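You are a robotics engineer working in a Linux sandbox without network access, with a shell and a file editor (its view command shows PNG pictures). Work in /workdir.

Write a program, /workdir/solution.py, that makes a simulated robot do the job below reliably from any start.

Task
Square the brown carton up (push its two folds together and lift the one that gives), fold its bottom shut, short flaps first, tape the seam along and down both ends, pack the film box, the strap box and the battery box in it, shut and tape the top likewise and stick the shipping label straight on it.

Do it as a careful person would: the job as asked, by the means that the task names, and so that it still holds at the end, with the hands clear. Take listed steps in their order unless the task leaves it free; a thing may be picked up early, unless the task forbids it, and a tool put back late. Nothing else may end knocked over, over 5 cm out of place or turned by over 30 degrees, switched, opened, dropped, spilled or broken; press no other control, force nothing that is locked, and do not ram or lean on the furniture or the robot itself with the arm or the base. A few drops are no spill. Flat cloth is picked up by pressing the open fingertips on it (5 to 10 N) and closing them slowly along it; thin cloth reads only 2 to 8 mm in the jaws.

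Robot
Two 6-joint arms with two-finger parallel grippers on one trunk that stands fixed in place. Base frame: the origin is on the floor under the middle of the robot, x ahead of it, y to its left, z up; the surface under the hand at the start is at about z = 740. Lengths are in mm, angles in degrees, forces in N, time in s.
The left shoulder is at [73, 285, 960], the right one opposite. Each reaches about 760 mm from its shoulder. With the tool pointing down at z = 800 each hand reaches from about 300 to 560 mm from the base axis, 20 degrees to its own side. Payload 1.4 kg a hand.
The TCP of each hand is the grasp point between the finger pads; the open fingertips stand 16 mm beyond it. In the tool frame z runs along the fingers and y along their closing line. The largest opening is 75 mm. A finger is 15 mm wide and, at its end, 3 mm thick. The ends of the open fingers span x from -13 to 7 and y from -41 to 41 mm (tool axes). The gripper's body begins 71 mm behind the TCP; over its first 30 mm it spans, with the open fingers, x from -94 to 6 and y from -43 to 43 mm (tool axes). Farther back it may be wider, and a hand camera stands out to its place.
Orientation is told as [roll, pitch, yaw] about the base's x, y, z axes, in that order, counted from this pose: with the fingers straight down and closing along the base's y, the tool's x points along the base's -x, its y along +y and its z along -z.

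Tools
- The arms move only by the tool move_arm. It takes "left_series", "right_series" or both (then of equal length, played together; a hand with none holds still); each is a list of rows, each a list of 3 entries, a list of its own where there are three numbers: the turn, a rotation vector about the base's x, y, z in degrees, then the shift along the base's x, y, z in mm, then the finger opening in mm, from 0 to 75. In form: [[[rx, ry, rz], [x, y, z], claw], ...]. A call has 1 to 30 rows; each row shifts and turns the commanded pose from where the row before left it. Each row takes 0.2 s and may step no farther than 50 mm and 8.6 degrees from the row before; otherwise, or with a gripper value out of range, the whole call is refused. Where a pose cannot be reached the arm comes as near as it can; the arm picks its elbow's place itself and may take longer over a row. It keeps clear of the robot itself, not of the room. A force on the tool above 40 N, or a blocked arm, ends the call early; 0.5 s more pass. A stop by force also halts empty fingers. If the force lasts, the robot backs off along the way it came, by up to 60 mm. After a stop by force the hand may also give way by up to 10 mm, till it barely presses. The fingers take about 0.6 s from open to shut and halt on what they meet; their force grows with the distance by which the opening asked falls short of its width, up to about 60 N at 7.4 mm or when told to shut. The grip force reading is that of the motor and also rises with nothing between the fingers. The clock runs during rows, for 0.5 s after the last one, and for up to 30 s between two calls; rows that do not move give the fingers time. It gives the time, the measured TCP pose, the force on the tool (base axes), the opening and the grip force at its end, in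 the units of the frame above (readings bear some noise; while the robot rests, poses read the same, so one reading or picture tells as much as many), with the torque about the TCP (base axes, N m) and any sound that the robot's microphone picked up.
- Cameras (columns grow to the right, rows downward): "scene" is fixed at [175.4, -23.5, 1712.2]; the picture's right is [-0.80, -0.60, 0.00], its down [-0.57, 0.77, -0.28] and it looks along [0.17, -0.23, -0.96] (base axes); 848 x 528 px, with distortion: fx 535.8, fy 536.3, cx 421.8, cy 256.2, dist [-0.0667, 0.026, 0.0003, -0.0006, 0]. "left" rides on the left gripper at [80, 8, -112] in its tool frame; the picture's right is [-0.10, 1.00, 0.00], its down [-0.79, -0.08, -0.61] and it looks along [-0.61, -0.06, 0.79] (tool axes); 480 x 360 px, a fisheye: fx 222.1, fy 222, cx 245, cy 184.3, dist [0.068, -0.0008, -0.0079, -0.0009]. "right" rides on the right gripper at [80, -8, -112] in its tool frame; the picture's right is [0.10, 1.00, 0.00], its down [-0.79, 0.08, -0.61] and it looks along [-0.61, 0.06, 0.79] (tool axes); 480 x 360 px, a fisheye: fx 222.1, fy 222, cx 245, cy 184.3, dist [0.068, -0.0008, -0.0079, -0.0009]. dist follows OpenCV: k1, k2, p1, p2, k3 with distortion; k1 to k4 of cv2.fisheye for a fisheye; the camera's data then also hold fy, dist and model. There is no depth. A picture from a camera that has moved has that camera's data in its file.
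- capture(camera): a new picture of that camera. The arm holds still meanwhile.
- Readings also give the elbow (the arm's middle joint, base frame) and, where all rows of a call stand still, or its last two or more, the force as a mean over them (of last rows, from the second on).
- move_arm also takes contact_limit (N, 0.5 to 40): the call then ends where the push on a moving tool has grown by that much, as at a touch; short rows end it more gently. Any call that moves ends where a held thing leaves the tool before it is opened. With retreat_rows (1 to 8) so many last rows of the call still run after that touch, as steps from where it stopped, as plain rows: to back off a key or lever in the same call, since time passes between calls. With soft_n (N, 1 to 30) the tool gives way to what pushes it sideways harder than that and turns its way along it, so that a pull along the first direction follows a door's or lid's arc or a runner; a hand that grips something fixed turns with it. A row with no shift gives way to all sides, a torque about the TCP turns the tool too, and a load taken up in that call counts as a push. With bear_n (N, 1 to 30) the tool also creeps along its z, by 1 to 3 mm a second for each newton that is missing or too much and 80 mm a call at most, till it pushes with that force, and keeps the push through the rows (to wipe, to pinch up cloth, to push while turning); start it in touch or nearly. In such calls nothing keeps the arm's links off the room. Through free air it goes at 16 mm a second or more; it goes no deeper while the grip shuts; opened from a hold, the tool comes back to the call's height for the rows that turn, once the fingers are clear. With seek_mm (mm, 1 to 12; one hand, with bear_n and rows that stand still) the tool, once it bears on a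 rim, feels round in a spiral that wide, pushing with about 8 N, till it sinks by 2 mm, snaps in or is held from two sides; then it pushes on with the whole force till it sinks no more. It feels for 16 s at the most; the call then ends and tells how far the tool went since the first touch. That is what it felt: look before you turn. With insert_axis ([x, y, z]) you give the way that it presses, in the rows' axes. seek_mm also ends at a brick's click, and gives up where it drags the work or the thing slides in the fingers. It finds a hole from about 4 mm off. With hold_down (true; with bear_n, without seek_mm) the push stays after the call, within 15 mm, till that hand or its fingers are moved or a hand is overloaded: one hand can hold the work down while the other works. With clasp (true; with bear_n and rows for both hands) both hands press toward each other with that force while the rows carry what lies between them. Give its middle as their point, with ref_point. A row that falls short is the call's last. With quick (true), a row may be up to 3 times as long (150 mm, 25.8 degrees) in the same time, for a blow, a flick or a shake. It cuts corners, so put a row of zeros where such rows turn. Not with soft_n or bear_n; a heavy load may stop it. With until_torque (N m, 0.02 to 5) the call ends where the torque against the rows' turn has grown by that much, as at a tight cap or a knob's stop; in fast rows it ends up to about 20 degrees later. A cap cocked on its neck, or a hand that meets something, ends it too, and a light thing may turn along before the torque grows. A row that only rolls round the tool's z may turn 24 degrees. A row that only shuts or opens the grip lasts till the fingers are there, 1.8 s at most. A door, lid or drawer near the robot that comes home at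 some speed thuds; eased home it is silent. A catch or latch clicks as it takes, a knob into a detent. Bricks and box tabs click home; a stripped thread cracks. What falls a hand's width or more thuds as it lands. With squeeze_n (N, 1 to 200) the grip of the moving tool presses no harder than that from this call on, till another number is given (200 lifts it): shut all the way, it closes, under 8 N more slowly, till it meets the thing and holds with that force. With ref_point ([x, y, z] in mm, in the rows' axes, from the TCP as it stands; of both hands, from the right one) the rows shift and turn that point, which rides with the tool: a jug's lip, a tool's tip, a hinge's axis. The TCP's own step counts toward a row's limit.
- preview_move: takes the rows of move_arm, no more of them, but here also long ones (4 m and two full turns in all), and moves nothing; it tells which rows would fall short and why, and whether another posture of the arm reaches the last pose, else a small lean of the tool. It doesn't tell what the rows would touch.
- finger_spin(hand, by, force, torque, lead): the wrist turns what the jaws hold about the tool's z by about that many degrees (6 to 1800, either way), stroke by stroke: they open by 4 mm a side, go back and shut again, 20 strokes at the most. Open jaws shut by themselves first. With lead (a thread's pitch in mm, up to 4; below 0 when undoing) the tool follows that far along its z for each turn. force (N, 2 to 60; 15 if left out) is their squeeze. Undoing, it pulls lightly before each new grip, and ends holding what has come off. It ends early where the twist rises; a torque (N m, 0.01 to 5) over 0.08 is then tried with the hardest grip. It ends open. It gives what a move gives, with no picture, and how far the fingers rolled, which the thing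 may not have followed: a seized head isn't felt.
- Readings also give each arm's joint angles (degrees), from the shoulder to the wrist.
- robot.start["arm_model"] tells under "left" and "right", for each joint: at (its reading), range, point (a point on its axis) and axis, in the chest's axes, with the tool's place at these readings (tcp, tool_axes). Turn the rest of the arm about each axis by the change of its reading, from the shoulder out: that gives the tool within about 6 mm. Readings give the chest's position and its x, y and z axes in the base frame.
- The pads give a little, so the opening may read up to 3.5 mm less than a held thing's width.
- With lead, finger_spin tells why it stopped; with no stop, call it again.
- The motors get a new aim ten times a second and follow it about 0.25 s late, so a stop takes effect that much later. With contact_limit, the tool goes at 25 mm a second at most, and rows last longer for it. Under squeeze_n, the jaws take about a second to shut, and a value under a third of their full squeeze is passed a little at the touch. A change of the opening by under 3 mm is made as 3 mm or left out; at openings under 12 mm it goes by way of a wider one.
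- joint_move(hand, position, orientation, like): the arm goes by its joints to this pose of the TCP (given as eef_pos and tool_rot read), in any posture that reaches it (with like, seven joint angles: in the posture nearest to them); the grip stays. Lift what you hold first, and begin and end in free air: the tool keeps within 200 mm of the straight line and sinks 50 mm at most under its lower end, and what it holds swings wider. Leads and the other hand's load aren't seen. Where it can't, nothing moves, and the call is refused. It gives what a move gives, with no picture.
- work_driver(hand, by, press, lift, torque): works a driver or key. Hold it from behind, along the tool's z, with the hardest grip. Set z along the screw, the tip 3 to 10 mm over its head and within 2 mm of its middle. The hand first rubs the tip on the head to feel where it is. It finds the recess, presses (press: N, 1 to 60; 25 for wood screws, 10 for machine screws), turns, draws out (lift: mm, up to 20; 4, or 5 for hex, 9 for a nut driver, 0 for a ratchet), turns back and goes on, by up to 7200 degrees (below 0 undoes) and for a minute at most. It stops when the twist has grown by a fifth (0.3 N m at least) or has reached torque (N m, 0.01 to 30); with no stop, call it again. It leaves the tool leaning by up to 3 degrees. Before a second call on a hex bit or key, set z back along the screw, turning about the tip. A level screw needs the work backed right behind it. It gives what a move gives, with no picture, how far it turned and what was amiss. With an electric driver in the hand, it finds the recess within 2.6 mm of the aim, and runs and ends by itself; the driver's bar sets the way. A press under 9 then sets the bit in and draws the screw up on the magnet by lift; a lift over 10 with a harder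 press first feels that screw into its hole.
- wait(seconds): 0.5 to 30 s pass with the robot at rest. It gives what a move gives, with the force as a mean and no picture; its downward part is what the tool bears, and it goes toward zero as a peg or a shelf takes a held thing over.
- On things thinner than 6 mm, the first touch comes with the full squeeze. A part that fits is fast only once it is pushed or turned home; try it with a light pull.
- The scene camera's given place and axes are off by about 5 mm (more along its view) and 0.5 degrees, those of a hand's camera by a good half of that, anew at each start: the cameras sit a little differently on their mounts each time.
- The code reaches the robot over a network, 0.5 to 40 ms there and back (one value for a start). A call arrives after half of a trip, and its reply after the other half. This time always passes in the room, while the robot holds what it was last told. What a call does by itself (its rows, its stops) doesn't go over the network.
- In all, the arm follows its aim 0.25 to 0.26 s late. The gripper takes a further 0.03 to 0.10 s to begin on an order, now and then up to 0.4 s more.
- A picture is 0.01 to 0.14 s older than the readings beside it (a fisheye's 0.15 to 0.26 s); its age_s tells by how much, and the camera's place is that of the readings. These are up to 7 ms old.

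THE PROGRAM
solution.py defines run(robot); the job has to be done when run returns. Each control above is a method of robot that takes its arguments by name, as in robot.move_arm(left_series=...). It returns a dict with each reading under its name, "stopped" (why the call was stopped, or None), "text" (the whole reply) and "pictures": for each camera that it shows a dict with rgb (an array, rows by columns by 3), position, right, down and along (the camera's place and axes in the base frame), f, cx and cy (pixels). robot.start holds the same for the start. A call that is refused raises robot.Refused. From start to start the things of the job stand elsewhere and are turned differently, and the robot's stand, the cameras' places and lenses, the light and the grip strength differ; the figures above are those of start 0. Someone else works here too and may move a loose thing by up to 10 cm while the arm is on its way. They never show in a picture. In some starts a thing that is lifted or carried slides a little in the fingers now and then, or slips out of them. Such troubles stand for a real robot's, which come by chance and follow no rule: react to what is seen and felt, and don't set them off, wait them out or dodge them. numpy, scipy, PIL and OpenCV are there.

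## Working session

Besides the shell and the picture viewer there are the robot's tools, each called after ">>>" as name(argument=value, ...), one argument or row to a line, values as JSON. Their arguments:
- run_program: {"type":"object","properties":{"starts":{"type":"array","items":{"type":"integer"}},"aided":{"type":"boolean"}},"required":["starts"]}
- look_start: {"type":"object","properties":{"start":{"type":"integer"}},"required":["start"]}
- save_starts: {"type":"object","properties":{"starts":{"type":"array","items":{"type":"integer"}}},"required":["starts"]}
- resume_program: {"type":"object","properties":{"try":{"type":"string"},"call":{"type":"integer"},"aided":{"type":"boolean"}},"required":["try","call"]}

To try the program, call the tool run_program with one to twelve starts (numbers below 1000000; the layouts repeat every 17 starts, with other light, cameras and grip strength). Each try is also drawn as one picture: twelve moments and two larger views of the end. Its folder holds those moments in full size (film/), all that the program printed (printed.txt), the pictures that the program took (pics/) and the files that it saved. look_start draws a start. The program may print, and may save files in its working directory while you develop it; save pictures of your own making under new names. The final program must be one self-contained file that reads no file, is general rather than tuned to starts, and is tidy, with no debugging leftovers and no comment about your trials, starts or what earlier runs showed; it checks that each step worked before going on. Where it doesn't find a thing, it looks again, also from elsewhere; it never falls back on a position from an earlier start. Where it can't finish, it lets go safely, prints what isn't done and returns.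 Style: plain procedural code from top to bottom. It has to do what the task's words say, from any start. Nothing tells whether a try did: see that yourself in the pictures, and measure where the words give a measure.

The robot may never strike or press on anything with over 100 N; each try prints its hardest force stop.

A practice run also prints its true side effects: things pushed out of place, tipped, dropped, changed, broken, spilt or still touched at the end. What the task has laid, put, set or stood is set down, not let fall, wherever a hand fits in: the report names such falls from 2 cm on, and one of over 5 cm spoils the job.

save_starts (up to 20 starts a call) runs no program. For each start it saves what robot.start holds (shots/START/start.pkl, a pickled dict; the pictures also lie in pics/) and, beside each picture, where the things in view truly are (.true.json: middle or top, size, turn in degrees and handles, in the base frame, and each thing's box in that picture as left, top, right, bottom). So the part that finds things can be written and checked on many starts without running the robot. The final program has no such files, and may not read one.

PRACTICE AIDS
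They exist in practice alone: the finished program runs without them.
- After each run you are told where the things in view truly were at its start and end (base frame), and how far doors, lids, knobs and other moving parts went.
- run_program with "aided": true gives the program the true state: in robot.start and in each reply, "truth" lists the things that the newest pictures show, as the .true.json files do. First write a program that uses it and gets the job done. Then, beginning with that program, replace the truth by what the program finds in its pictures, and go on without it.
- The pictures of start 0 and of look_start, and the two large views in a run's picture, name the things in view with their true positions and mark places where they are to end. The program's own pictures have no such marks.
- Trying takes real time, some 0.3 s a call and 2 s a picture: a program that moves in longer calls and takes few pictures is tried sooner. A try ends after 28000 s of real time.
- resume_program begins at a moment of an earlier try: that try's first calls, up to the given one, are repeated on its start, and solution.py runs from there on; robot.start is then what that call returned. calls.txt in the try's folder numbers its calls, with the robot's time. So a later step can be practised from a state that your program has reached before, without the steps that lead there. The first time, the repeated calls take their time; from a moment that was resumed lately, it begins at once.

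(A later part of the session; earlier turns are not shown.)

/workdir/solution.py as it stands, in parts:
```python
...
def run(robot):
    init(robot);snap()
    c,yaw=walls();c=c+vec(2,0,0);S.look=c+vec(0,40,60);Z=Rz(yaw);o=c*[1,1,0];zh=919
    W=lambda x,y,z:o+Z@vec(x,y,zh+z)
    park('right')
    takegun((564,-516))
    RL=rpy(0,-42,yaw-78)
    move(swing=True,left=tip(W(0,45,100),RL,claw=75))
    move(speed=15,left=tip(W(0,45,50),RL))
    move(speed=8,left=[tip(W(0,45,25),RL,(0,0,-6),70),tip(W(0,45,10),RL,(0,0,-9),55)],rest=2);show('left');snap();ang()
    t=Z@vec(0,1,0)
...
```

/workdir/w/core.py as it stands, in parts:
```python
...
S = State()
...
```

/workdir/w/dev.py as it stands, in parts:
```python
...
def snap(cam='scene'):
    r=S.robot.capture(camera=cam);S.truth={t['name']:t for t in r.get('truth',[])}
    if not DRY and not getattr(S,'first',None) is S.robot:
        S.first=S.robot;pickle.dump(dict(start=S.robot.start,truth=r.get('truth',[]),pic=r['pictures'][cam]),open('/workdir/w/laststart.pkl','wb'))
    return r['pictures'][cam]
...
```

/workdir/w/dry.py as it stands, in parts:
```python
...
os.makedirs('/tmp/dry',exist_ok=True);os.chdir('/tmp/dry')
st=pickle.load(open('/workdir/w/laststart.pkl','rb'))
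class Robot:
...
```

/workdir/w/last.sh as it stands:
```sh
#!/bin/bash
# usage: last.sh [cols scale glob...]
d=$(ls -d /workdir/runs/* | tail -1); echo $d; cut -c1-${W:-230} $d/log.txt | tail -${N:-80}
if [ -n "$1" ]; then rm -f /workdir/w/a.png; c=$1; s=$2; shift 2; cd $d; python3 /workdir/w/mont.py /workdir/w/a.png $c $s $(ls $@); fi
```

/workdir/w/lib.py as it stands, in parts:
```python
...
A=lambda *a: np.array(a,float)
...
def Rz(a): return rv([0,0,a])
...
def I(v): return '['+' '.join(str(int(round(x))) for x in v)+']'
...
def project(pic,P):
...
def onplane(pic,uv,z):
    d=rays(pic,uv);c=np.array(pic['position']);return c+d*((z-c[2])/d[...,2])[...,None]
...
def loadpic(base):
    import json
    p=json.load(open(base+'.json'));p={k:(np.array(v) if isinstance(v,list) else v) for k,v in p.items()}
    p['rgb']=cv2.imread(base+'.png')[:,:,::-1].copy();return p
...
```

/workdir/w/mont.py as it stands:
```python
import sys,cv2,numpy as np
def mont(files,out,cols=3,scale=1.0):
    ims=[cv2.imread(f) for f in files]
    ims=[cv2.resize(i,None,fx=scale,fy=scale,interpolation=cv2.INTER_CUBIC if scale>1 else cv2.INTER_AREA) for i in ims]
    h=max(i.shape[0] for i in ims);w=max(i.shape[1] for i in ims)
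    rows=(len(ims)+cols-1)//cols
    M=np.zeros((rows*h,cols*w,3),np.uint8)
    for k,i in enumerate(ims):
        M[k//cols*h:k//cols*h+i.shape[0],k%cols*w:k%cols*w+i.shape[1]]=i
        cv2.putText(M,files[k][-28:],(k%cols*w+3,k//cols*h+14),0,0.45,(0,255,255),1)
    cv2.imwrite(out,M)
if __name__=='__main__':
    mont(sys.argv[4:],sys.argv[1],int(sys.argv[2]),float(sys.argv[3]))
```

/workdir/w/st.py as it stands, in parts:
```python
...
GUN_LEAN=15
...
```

```bash
cd /workdir && mkdir -p w/starts && python3 - <<'E'
s=open('w/dev.py').read()
s=s.replace("""open('/workdir/w/laststart.pkl','wb'))""","""open('/workdir/w/laststart.pkl','wb'));os.system('cp /workdir/w/laststart.pkl /workdir/w/starts/%d.pkl'%S.robot.start['time'])""")
open('w/dev.py','w').write(s)
s=open('w/dry.py').read()
s=s.replace("open('/workdir/w/laststart.pkl','rb')","open('/workdir/w/starts/%s.pkl'%sys.argv[1] if len(sys.argv)>1 else '/workdir/w/laststart.pkl','rb')")
open('w/dry.py','w').write(s)
E
sed 's/c,yaw=walls();/c,yaw=vec(432,-152,866),2;/' solution.py > /tmp/s.py; cp solution.py /tmp/keep.py; cp /tmp/s.py solution.py; python3 w/dry.py; grep -v "t=\|ang" /tmp/dry/log.txt; cp /tmp/keep.py solution.py
```

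```text
dry ok
turn 18
(156, 'finger', 'head')
(15, 'body', 'roll')
arch ((56, 'fore', 'elbow'), 30, -50, -40, 50)
(63, 'base', 'wrist')
(48, 'upper', 'fore')
(49, 'upper', 'fore')
(53, 'finger', 'head')
```

>>> resume_program(
  try="038_start15",
  call=80,
  aided=true,
)

```text
start 15: the program ran to its end; ended at 246 s after 43 calls; force stops 0; side effects: order gun is still touched; picture: runs/049_start15/film.png
truly, at the start (base frame, mm): film box middle [684.0, 59.0, 759.0], turned 25.0 degrees; brown carton inside top [466.0, -91.0, 818.0], turned -99.0 degrees; strap box middle [438.0, 132.0, 760.0], turned -30.0 degrees; battery box middle [488.0, 291.0, 755.0], turned -56.0 degrees; shipping label middle [651.0, 192.0, 815.0], turned -80.0 degrees; brown carton front bottom flap middle [422.0, -84.0, 742.0], turned to 0.0 degrees (shut 90.0, open 0.0); brown carton left bottom flap middle [432.0, -50.0, 748.0], turned to 0.0 degrees (shut 90.0, open 0.0); brown carton back bottom flap middle [398.0, -232.0, 751.0], turned to 0.0 degrees (shut 90.0, open 0.0); brown carton right bottom flap middle [397.0, -268.0, 744.0], turned to -0.0 degrees (shut 90.0, open 0.0); brown carton left wall middle [516.0, -64.0, 748.0], turned to 2.0 degrees (shut 90.0, open 0.0); brown carton back wall middle [486.0, -246.0, 751.0], turned to 178.0 degrees (shut 90.0, open 0.0); brown carton right wall middle [481.0, -281.0, 744.0], turned to 2.0 degrees (shut 90.0, open 0.0); brown carton left top flap middle [599.0, -77.0, 748.0], turned to 0.0 degrees (shut 90.0, open 0.0); brown carton front top flap middle [598.0, -113.0, 742.0], turned to 0.0 degrees (shut 90.0, open 0.0); label feeder middle [676.0, 196.0, 777.0], turned -80.0 degrees;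 brown carton back top flap middle [574.0, -261.0, 751.0], turned to 0.0 degrees (shut 90.0, open 0.0)
truly, at the end (base frame, mm): brown carton middle [360.0, -153.0, 866.0], turned -89.0 degrees; film box middle [684.0, 59.0, 759.0], turned 25.0 degrees; brown carton inside top [437.0, -152.0, 911.0], turned -89.0 degrees; strap box middle [438.0, 132.0, 760.0], turned -30.0 degrees; battery box middle [488.0, 291.0, 755.0], turned -56.0 degrees; shipping label middle [651.0, 192.0, 815.0], turned -80.0 degrees; red tape gun middle [439.0, -478.0, 1148.0], turned 56.0 degrees; brown carton left bottom flap middle [435.0, -82.0, 913.0], turned to 90.0 degrees (shut 90.0, open 0.0); brown carton left wall middle [436.0, -44.0, 866.0], turned to 87.5 degrees (shut 90.0, open 0.0); brown carton front bottom flap middle [398.0, -153.0, 917.0], turned to 90.3 degrees (shut 90.0, open 0.0); brown carton back bottom flap middle [475.0, -158.0, 918.0], turned to 89.2 degrees (shut 90.0, open 0.0); brown carton left top flap middle [436.0, -44.0, 782.0], turned to 0.0 degrees (shut 90.0, open 0.0); brown carton back wall middle [514.0, -158.0, 866.0], turned to 92.5 degrees (shut 90.0, open 0.0); brown carton front top flap middle [359.0, -153.0, 778.0], turned to -0.9 degrees (shut 90.0, open 0.0); brown carton right wall middle [438.0, -267.0, 866.0], turned to 87.5 degrees (shut 90.0, open 0.0); brown carton right top flap middle [438.0, -267.0, 782.0], turned to -0.0 degrees (shut 90.0, open 0.0)
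truly, parts that move: brown carton front bottom flap turns from 90 (shut) to 0 (open) degrees: 0 at the start, 0 to 90.3 on the way, 90.3 at the end; brown carton left bottom flap turns from 90 (shut) to 0 (open) degrees: 0 at the start, 0 to 90 on the way, 90 at the end; brown carton back bottom flap turns from 90 (shut) to 0 (open) degrees: 0 at the start, 0 to 89.3 on the way, 89.2 at the end; brown carton right bottom flap turns from 90 (shut) to 0 (open) degrees: -0 at the start, -0 to 90.5 on the way, 90.3 at the end; brown carton left wall turns from 90 (shut) to 0 (open) degrees: 2 at the start, 2 to 87.6 on the way, 87.5 at the end; brown carton back wall turns from 90 (shut) to 0 (open) degrees: 178 at the start, 92.4 to 178 on the way, 92.5 at the end; brown carton right wall turns from 90 (shut) to 0 (open) degrees: 2 at the start, 2 to 87.6 on the way, 87.5 at the end; brown carton left top flap turns from 90 (shut) to 0 (open) degrees: 0 at the start, 0 to 0 on the way, 0 at the end
```

```bash
cd /workdir && w/last.sh 3 1 's*.png'
```

```text
/workdir/runs/049_start15
carton [432 -152 866] 2
turn 18
 t=156.6 r tip[508 -539 749] err[-3 2 -5] [1 -1 -2] F[1 0 2] w75.0 q[-38 55 80 39 75 117]
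 t=160.2 r tip[513 -543 751] err[1 -2 -3] [1 -2 -2] F[2 -1 3] w21.9 q[-38 55 80 38 75 118]
 t=162.9 r tip[508 -540 875] err[-3 1 -8] [2 -1 -2] F[0 2 -8] w21.9 q[-38 45 68 62 74 118]
 t=170.3 l tip[438 -105 920] err[5 2 -5] [1 -1 -1] F[2 -1 16] w54.3 q[42 38 71 35 70 -28]
   ang   babofl=89 bawa=93 frbofl=90 lebofl=90 lewa=87 ribofl=90 riwa=87 ('[359 -151 866]', -88.0, 90)
 t=178.3 roller [429 -295 872] psi 117 F [0 1 -1] T [-0.06, 0.17, -0.08] w 21.9 [-34 -10 132 -12 48 14] []
 t=180.6 roller [430 -266 873] psi 117 F [5 -11 -3] T [-1.0, -0.02, -0.1] w 21.9 [-30 -13 136 -15 51 17] []
(144, 'finger', 'head')
 t=184.3 roller [436 -250 950] psi 107 F [0 0 -9] T [0.04, -0.09, 0.06] w 21.9 [-18 -23 121 6 65 12] ['heard: rip, rip']
 t=190.2 roller [435 -142 932] psi 82 F [-2 -4 -3] T [0.05, -0.12, 0.07] w 21.9 [36 -15 113 9 124 2] ['heard: rip, rip, rip']
(7, 'body', 'roll')
   ang   babofl=89 batofl=3 bawa=92 frbofl=90 lebofl=90 lewa=88 ribofl=90 riwa=88 ('[360 -151 866]', -88.0, 90)
 t=205.0 roller [421 -48 929] psi 36 F [-3 -10 -2] T [-0.4, 0.1, -0.03] w 21.9 [68 31 81 3 159 -32] ['heard: rip']
   ang   babofl=89 batofl=2 bawa=92 frbofl=90 lebofl=90 lewa=88 ribofl=90 riwa=88 ('[359 -151 866]', -88.0, 90)
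 t=210.5 roller [420 -8 878] psi 10 F [0 0 -1] T [0.35, 0.12, -0.01] w 21.9 [73 66 61 -26 168 -70] []
   ang   babofl=89 batofl=2 bawa=92 frbofl=90 lebofl=90 lewa=88 ribofl=90 ('[359 -151 866]', -88.0, 90)
arch ((56, 'fore', 'elbow'), 30, -50, -40, 50)
 t=214.7 l tip[387 -105 1073] err[-6 -1 -16] [3 2 -1] F[-5 4 -3] w0.0 q[51 6 99 7 91 0]
(58, 'base', 'wrist')
 t=216.7 l tip[386 -105 938] err[-7 -1 -11] [1 1 -1] F[-7 8 -3] w0.0 q[51 39 61 52 90 0]
(39, 'upper', 'fore')
 t=218.2 l tip[384 -100 920] err[-9 4 4] [1 2 -1] F[1 0 20] w0.0 q[51 38 66 48 90 0]
(42, 'upper', 'fore')
   ang   babofl=89 batofl=4 bawa=92 frbofl=90 frtofl=-1 lebofl=90 lewa=88 ribofl=90 riwa=88 ('[361 -151 866]', -88.0, 90)
 t=219.7 roller [419 -28 870] psi 9 F [2 15 -8] T [0.63, 0.13, 0.1] w 21.9 [72 62 70 -31 168 -70] ['heard: rip']
 t=219.7 l tip[389 -103 920] err[-4 0 4] [0 1 -1] F[-2 -1 14] w0.0 q[51 38 67 46 90 0]
(53, 'upper', 'wrist')
   ang   babofl=89 batofl=3 bawa=92 frbofl=90 frtofl=-3 lebofl=90 lewa=88 ribofl=90 riwa=88 ('[365 -157 866]', -89.0, 90)
 t=221.4 roller [423 -27 851] psi 12 F [-1 4 -1] T [0.48, 0.08, 0.16] w 21.9 [72 63 71 -34 167 -68] []
   ang   babofl=89 batofl=3 bawa=92 frbofl=90 frtofl=-3 lebofl=90 lewa=88 ribofl=90 riwa=88 ('[365 -157 866]', -89.0, 90)
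 t=222.5 roller [422 -10 860] psi 11 F [-4 -13 -1] T [0.45, 0.03, -0.07] w 21.9 [72 66 63 -30 168 -70] []
 t=230.8 roller [420 -8 831] psi 26 F [3 11 -8] T [0.36, 0.03, -0.07] w 21.9 [71 55 71 -11 164 -41] []
 t=232.9 roller [420 -4 833] psi 41 F [4 10 -5] T [0.38, -0.01, -0.08] w 21.9 [68 41 81 -3 158 -23] []
 t=235.1 roller [422 -3 836] psi 56 F [2 7 -4] T [0.33, -0.01, -0.06] w 21.9 [64 27 93 -3 150 -10] []
 t=239.1 roller [424 7 1022] psi 92 F [-1 1 -9] T [0.1, -0.04, -0.05] w 21.9 [47 1 79 28 125 13] ['heard: snap']
   ang   babofl=89 batofl=1 bawa=92 frbofl=90 lebofl=90 lewa=88 ribofl=90 ('[360 -153 866]', -89.0, 90)
```

View /workdir/w/a.png

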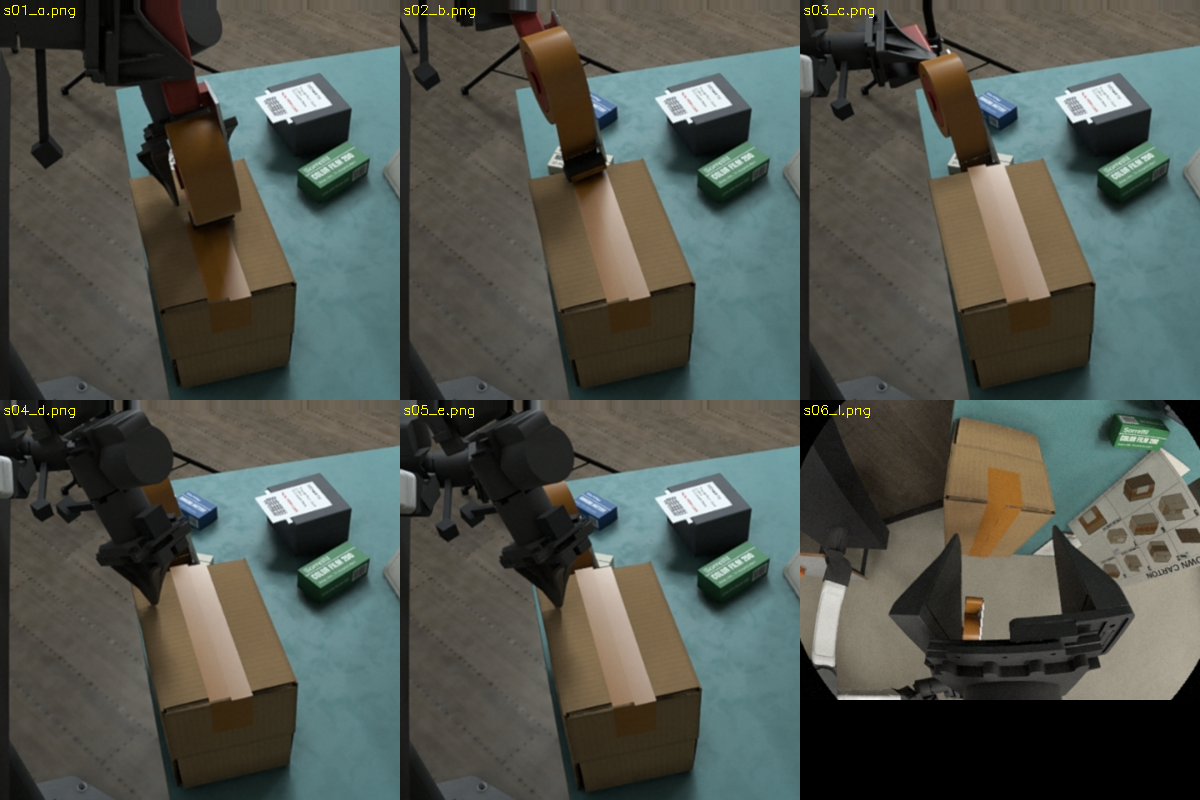

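```bash
cd /workdir && cp solution.py w/sol_tape_ok.py
cat > w/t13.py <<'E'
import sys; sys.path.insert(0,'/workdir/w')
from lib import *
import glob,json,itertools
for s in range(17):
    out=''
    for cam in ('scene','left','right'):
        f=f'/workdir/shots/{s}/pics/000_{cam}';pic=loadpic(f)
        for t in json.load(open(f+'.true.json'))['things']:
            if t['name'] in('film box','strap box','battery box'):
                C=np.array([A(*t['centre'])+Rz(t['yaw'])@(A(*t['size'])*k/2) for k in itertools.product((1,-1),repeat=3)])
                uv=project(pic,C);b=np.r_[uv.min(0),uv.max(0)];B=np.array(t['box'],float)
                if abs((b[2:]-b[:2])-(B[2:]-B[:2])).max()>12: continue
                c0=project(pic,A(*t['centre']));d=((B[:2]+B[2:])-(b[:2]+b[2:]))/2
                e=onplane(pic,c0+d,t['centre'][2])-t['centre']
                out+=f" {cam[0]}{I(e[:2])}"+(f"@{np.linalg.norm(pic['position']-t['centre']):.0f}" if cam!='scene' else '')
    print(s,I(loadpic(f'/workdir/shots/{s}/pics/000_scene')['position']),out)
E
python3 w/t13.py
```

```text
0 [175 -24 1712]  s[8 8] s[6 9] l[-4 -12]@344 l[-10 -10]@333 r[13 -4]@432 r[9 -7]@520
1 [254 57 1847]  s[-3 -9] s[-3 -8] s[-3 -9] l[13 19]@727 l[21 2]@639 l[3 3]@543 r[-12 -18]@460 r[-2 -34]@596
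2 [92 -21 2188]  s[14 3] s[13 3] s[12 3] l[55 10]@682 l[37 24]@539 l[36 18]@490 r[-7 11]@408 r[-3 17]@520
3 [222 170 1814]  s[-9 4] s[-7 4] s[-6 4] l[26 -27]@619 l[18 -25]@526 r[5 1]@417 r[21 -9]@578
4 [243 -132 1752]  s[-3 17] s[-3 18] l[-14 -6]@401 l[-8 4]@324 l[3 9]@315 r[27 13]@408 r[37 26]@458
5 [156 130 1798]  s[7 1] s[6 2] s[7 2] l[-62 34]@684 l[-44 34]@543 l[-26 18]@406 r[-8 -20]@475 r[-2 -27]@572Traceback (most recent call last):
  File "/workdir/w/t13.py", line 11, in <module>
    uv=project(pic,C);b=np.r_[uv.min(0),uv.max(0)];B=np.array(t['box'],float)
                                                              ~^^^^^^^
KeyError: 'box'
```

```bash
cd /workdir; ls; ls w; cat w/core.py
```

```text
pics
runs
shots
solution.py
start0
w
__pycache__
a.png
b.png
clear.py
core.py
dev.py
dry.py
kin.py
last.sh
laststart.pkl
lay.py
lib.py
mont.py
sol_tape1.py
sol_tape_ok.py
st
st.py
st2
stages.py
starts
stiff.pkl
t1.py
t10.py
t11.py
t12.py
t13.py
t2.py
t3.py
t4.py
t5.py
t6.py
t7.py
t8.py
t9.py
zoom.py
import cv2
import numpy as np
from scipy.spatial.transform import Rotation


class State:
    """What the program knows about the robot and the job."""


S = State()
HANDS = ('left', 'right')
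SIDE = {'left': 1, 'right': -1}
TABLE = 740.0


# ------------------------------------------------------------------ geometry
def vec(*a):
    return np.array(a, float)


def unit(v):
    return np.asarray(v, float) / np.linalg.norm(v)


def sin(a):
    return np.sin(np.radians(a))


def cos(a):
    return np.cos(np.radians(a))


def atan(y, x):
    return np.degrees(np.arctan2(y, x))


def turned(v):
    return Rotation.from_rotvec(np.radians(v)).as_matrix()


def turn_of(R):
    return np.degrees(Rotation.from_matrix(R).as_rotvec())


def Rx(a):
    return np.array([[1, 0, 0], [0, cos(a), -sin(a)], [0, sin(a), cos(a)]])


def Ry(a):
    return np.array([[cos(a), 0, sin(a)], [0, 1, 0], [-sin(a), 0, cos(a)]])


def Rz(a):
    return np.array([[cos(a), -sin(a), 0], [sin(a), cos(a), 0], [0, 0, 1]])


UP = vec(0, 0, 1)
DOWN = np.diag([-1.0, 1, -1])


def rpy(roll, pitch, yaw=0):
    return Rz(yaw) @ Ry(pitch) @ Rx(roll) @ DOWN


def frame(z, x=None, y=None):
    z = unit(z)
    x = np.cross(y, z) if x is None else np.asarray(x, float)
    x = unit(x - z * (x @ z))
    return np.array([x, np.cross(z, x), z]).T


# ------------------------------------------------------------------ the arms
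Q_LOW = vec(-148, -88, 2, -88, 2, -118)
Q_HIGH = vec(173, 118, 175, 88, 178, 118)
WRIST = vec(44, 0, 166.3)
UPPER, FORE, BEND = 264.0, np.hypot(245, 60), atan(60, 245)
FLANGE = np.array([[0, 0, 1.0], [0, 1, 0], [-1, 0, 0]])
STIFFNESS = vec(80, 80, 80, 10, 10, 10)
FRICTION = vec(0.36, 1.2, 1.05, 1.05, 1.05, 1.05)
FLEX = 0.35


def links(h, q):
    """Points on the six joints' axes, those axes, and the tool's pose."""
    s = -SIDE[h]
    base = vec(60, 300 * SIDE[h], 960)
    Z = Rz(s * q[0])
    shoulder = base + Z @ vec(20, 0, 0)
    elbow = shoulder + Z @ Ry(q[1]) @ vec(0, 0, UPPER)
    knuckle = elbow + Z @ Ry(q[1] + q[2] - 90) @ vec(245, 0, 60)
    R4 = Z @ Ry(q[1] + q[2] - 90 + q[3])
    wrist = knuckle + 74 * R4[:, 0]
    R = R4 @ Rz(SIDE[h] * (q[4] - 90)) @ Rx(s * q[5]) @ FLANGE
    points = np.array([base, shoulder, elbow, knuckle, wrist, wrist])
    axes = np.array([s * UP, Z[:, 1], Z[:, 1], Z[:, 1], SIDE[h] * R4[:, 2], s * R[:, 2]])
    return points, axes, wrist + R @ WRIST, R


def fk(h, q):
    return links(h, q)[2:]


def ik(h, p, R):
    """Joint angles for a pose, and how many degrees they keep from their ends."""
    s = -SIDE[h]
    W = p - R @ WRIST - vec(60, 300 * SIDE[h], 960)
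    a = atan(W[1], W[0])
    local = Rz(-a) @ R
    d = local[:, 2]
    side = np.degrees(np.arcsin(np.clip(d[1], -1, 1)))
    dip = (atan(-d[2], d[0]) + 120) % 360 - 120
    u, v = np.hypot(W[0], W[1]) - 20 - 74 * cos(dip), W[2] + 74 * sin(dip)
    D = np.hypot(u, v)
    inner = np.degrees(np.arccos(np.clip((UPPER ** 2 + FORE ** 2 - D * D) / (2 * UPPER * FORE), -1, 1)))
    lift = np.degrees(np.arccos(np.clip((UPPER ** 2 + D * D - FORE ** 2) / (2 * UPPER * D), -1, 1)))
    q2, q3 = atan(u, v) - lift, 180 - inner + BEND
    M = (Ry(dip) @ Rz(side)).T @ local @ FLANGE.T
    q = vec(s * a, q2, q3, dip - (q2 + q3 - 90), 90 + SIDE[h] * side, s * atan(M[2, 1], M[1, 1]))
    return q, min((q - Q_LOW).min(), (Q_HIGH - q).min(), (UPPER + FORE - D) * 0.8)


def margin(h, way):
    return ik(h, way[0], way[1])[1]


def give(h, q, wrench):
    """How far the soft joints yield (degrees) while the tool exerts a wrench about its TCP."""
    points, axes, p, R = links(h, q)
    moments = np.cross((p - points) / 1000, wrench[:3]) + wrench[3:]
    return np.degrees((axes * moments).sum(1) / STIFFNESS)


def pose(h):
    return np.array(S.reply[h + '_eef_pos']), rpy(*S.reply[h + '_tool_rot'])


def joints(h):
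    return np.array(S.reply[h + '_joint angles'])[[0, 1, 3, 4, 5, 6]]


def width(h):
    return S.reply[h + '_width']


def at(p, R, point=(0, 0, 0), push=(0, 0, 0), claw=None):
    """A waypoint: the tool's point (tool axes) is at p and pushes with that force."""
    arm, push = R @ vec(*point), vec(*push)
    return vec(*p) - arm + FLEX * push, R, np.r_[push, np.cross(arm / 1000, push)], claw


def tip(p, R, push=(0, 0, 0), claw=None, side=0):
    """A waypoint for the fingertips, or with side for one of them."""
    return at(p, R, (0, side, 16), push, claw)


def start_arms(robot):
    S.robot, S.reply = robot, robot.start
    S.sent, S.aim, S.drag, S.claw, S.load, S.last = {}, {}, {}, {}, {}, {}
    for h in HANDS:
        S.claw[h], S.load[h] = float(np.clip(width(h), 0, 75)), None
        take_reading(h)


def take_reading(h):
    S.sent[h], S.aim[h] = pose(h), (*pose(h), np.zeros(6), None)
    S.drag[h], S.last[h] = np.zeros(6), joints(h)


def command(h, q, wrench):
    """The pose to ask for, so that the arm comes to q against its load and its joints' friction."""
    if S.load[h] is not None:
        weight, centre = S.load[h]
        wrench = wrench + np.r_[weight * UP, np.cross(fk(h, q)[1] @ centre / 1000, weight * UP)]
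    q = q + give(h, q, wrench)
    S.drag[h] = np.clip(S.drag[h] + (q - S.last[h]) * 5, -1, 1)
    S.last[h] = q
    q = q + S.drag[h] * FRICTION
    q[2] = max(q[2], BEND + 6)
    return fk(h, np.clip(q, Q_LOW + 0.5, Q_HIGH - 0.5))


def rows_needed(a, b, speed, turn):
    far = max(np.linalg.norm(b[0] - a[0]) / speed, np.linalg.norm(turn_of(b[1] @ a[1].T)) / turn)
    return max(1, int(np.ceil(far - 1e-6)))


def between(a, b, t):
    return a[0] + (b[0] - a[0]) * t, turned(turn_of(b[1] @ a[1].T) * t) @ a[1]


def move(speed=30, turn=6, rest=0, swing=False, options={}, **ways):
    """Takes each hand through its waypoints, in straight lines or (swing) by its joints.
    Speed and turn are per row. Tells whether the hands got through."""
    ways = {h: [w] if isinstance(w, tuple) else list(w) for h, w in ways.items()}
    rows = {h: [] for h in ways}
    sent = dict(S.sent)
    for k in range(max(map(len, ways.values()))):
        goal = {h: w[min(k, len(w) - 1)] for h, w in ways.items()}
        ends = {h: (ik(h, *S.aim[h][:2])[0], ik(h, *goal[h][:2])[0]) for h in ways}
        n = max(rows_needed(S.aim[h], goal[h], speed, turn) for h in ways)
        if swing:
            n = max([n] + [int(abs(b - a).max() / turn) for a, b in ends.values()])
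        for h in ways:
            S.claw[h] = S.claw[h] if goal[h][3] is None else float(goal[h][3])
            if margin(h, goal[h]) < -1: print('UNREACH', h, goal[h][0].round(), ends[h][1].round())  # DEV
        for t in np.arange(1, n + 1) / n:
            step = {}
            for h in ways:
                a, b = ends[h]
                q = a + (b - a) * t if swing else ik(h, *between(S.aim[h], goal[h], t))[0]
                step[h] = command(h, q, S.aim[h][2] + (goal[h][2] - S.aim[h][2]) * t)
            parts = max(rows_needed(sent[h], step[h], 48, 8.3) for h in ways)
            for h in ways:
                rows[h] += [(*between(sent[h], step[h], (i + 1) / parts), S.claw[h]) for i in range(parts)]
            sent.update(step)
        S.aim.update(goal)
    for h in ways:
        rows[h] += rows[h][-1:] * rest
    return play(rows, options)


def play(rows, options):
    for first in range(0, max(map(len, rows.values())), 30):
        series = {}
        for h in rows:
            series[h + '_series'] = []
            for p, R, claw in rows[h][first:first + 30]:
                q, Q = S.sent[h]
                series[h + '_series'].append([turn_of(R @ Q.T).tolist(), (p - q).tolist(), claw])
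                S.sent[h] = (p, R)
        S.reply = S.robot.move_arm(**series, **options)
        if S.reply['stopped'] or 'out of reach' in S.reply['text']:
            print('STOP', S.reply['stopped'] or [l for l in S.reply['text'].split('\n') if 'out of reach' in l])  # DEV
            for h in rows:
                take_reading(h)
            S.hook()  # DEV
            return False
        S.hook()  # DEV
    return True


def grip(rest=2, options={}, **claws):
    return move(rest=rest, options=options, **{h: (*S.aim[h][:3], c) for h, c in claws.items()})


def shifted(h, d, claw=None):
    return S.aim[h][0] + d, S.aim[h][1], np.zeros(6), claw


def wait(seconds):
    S.reply = S.robot.wait(seconds=seconds)
```

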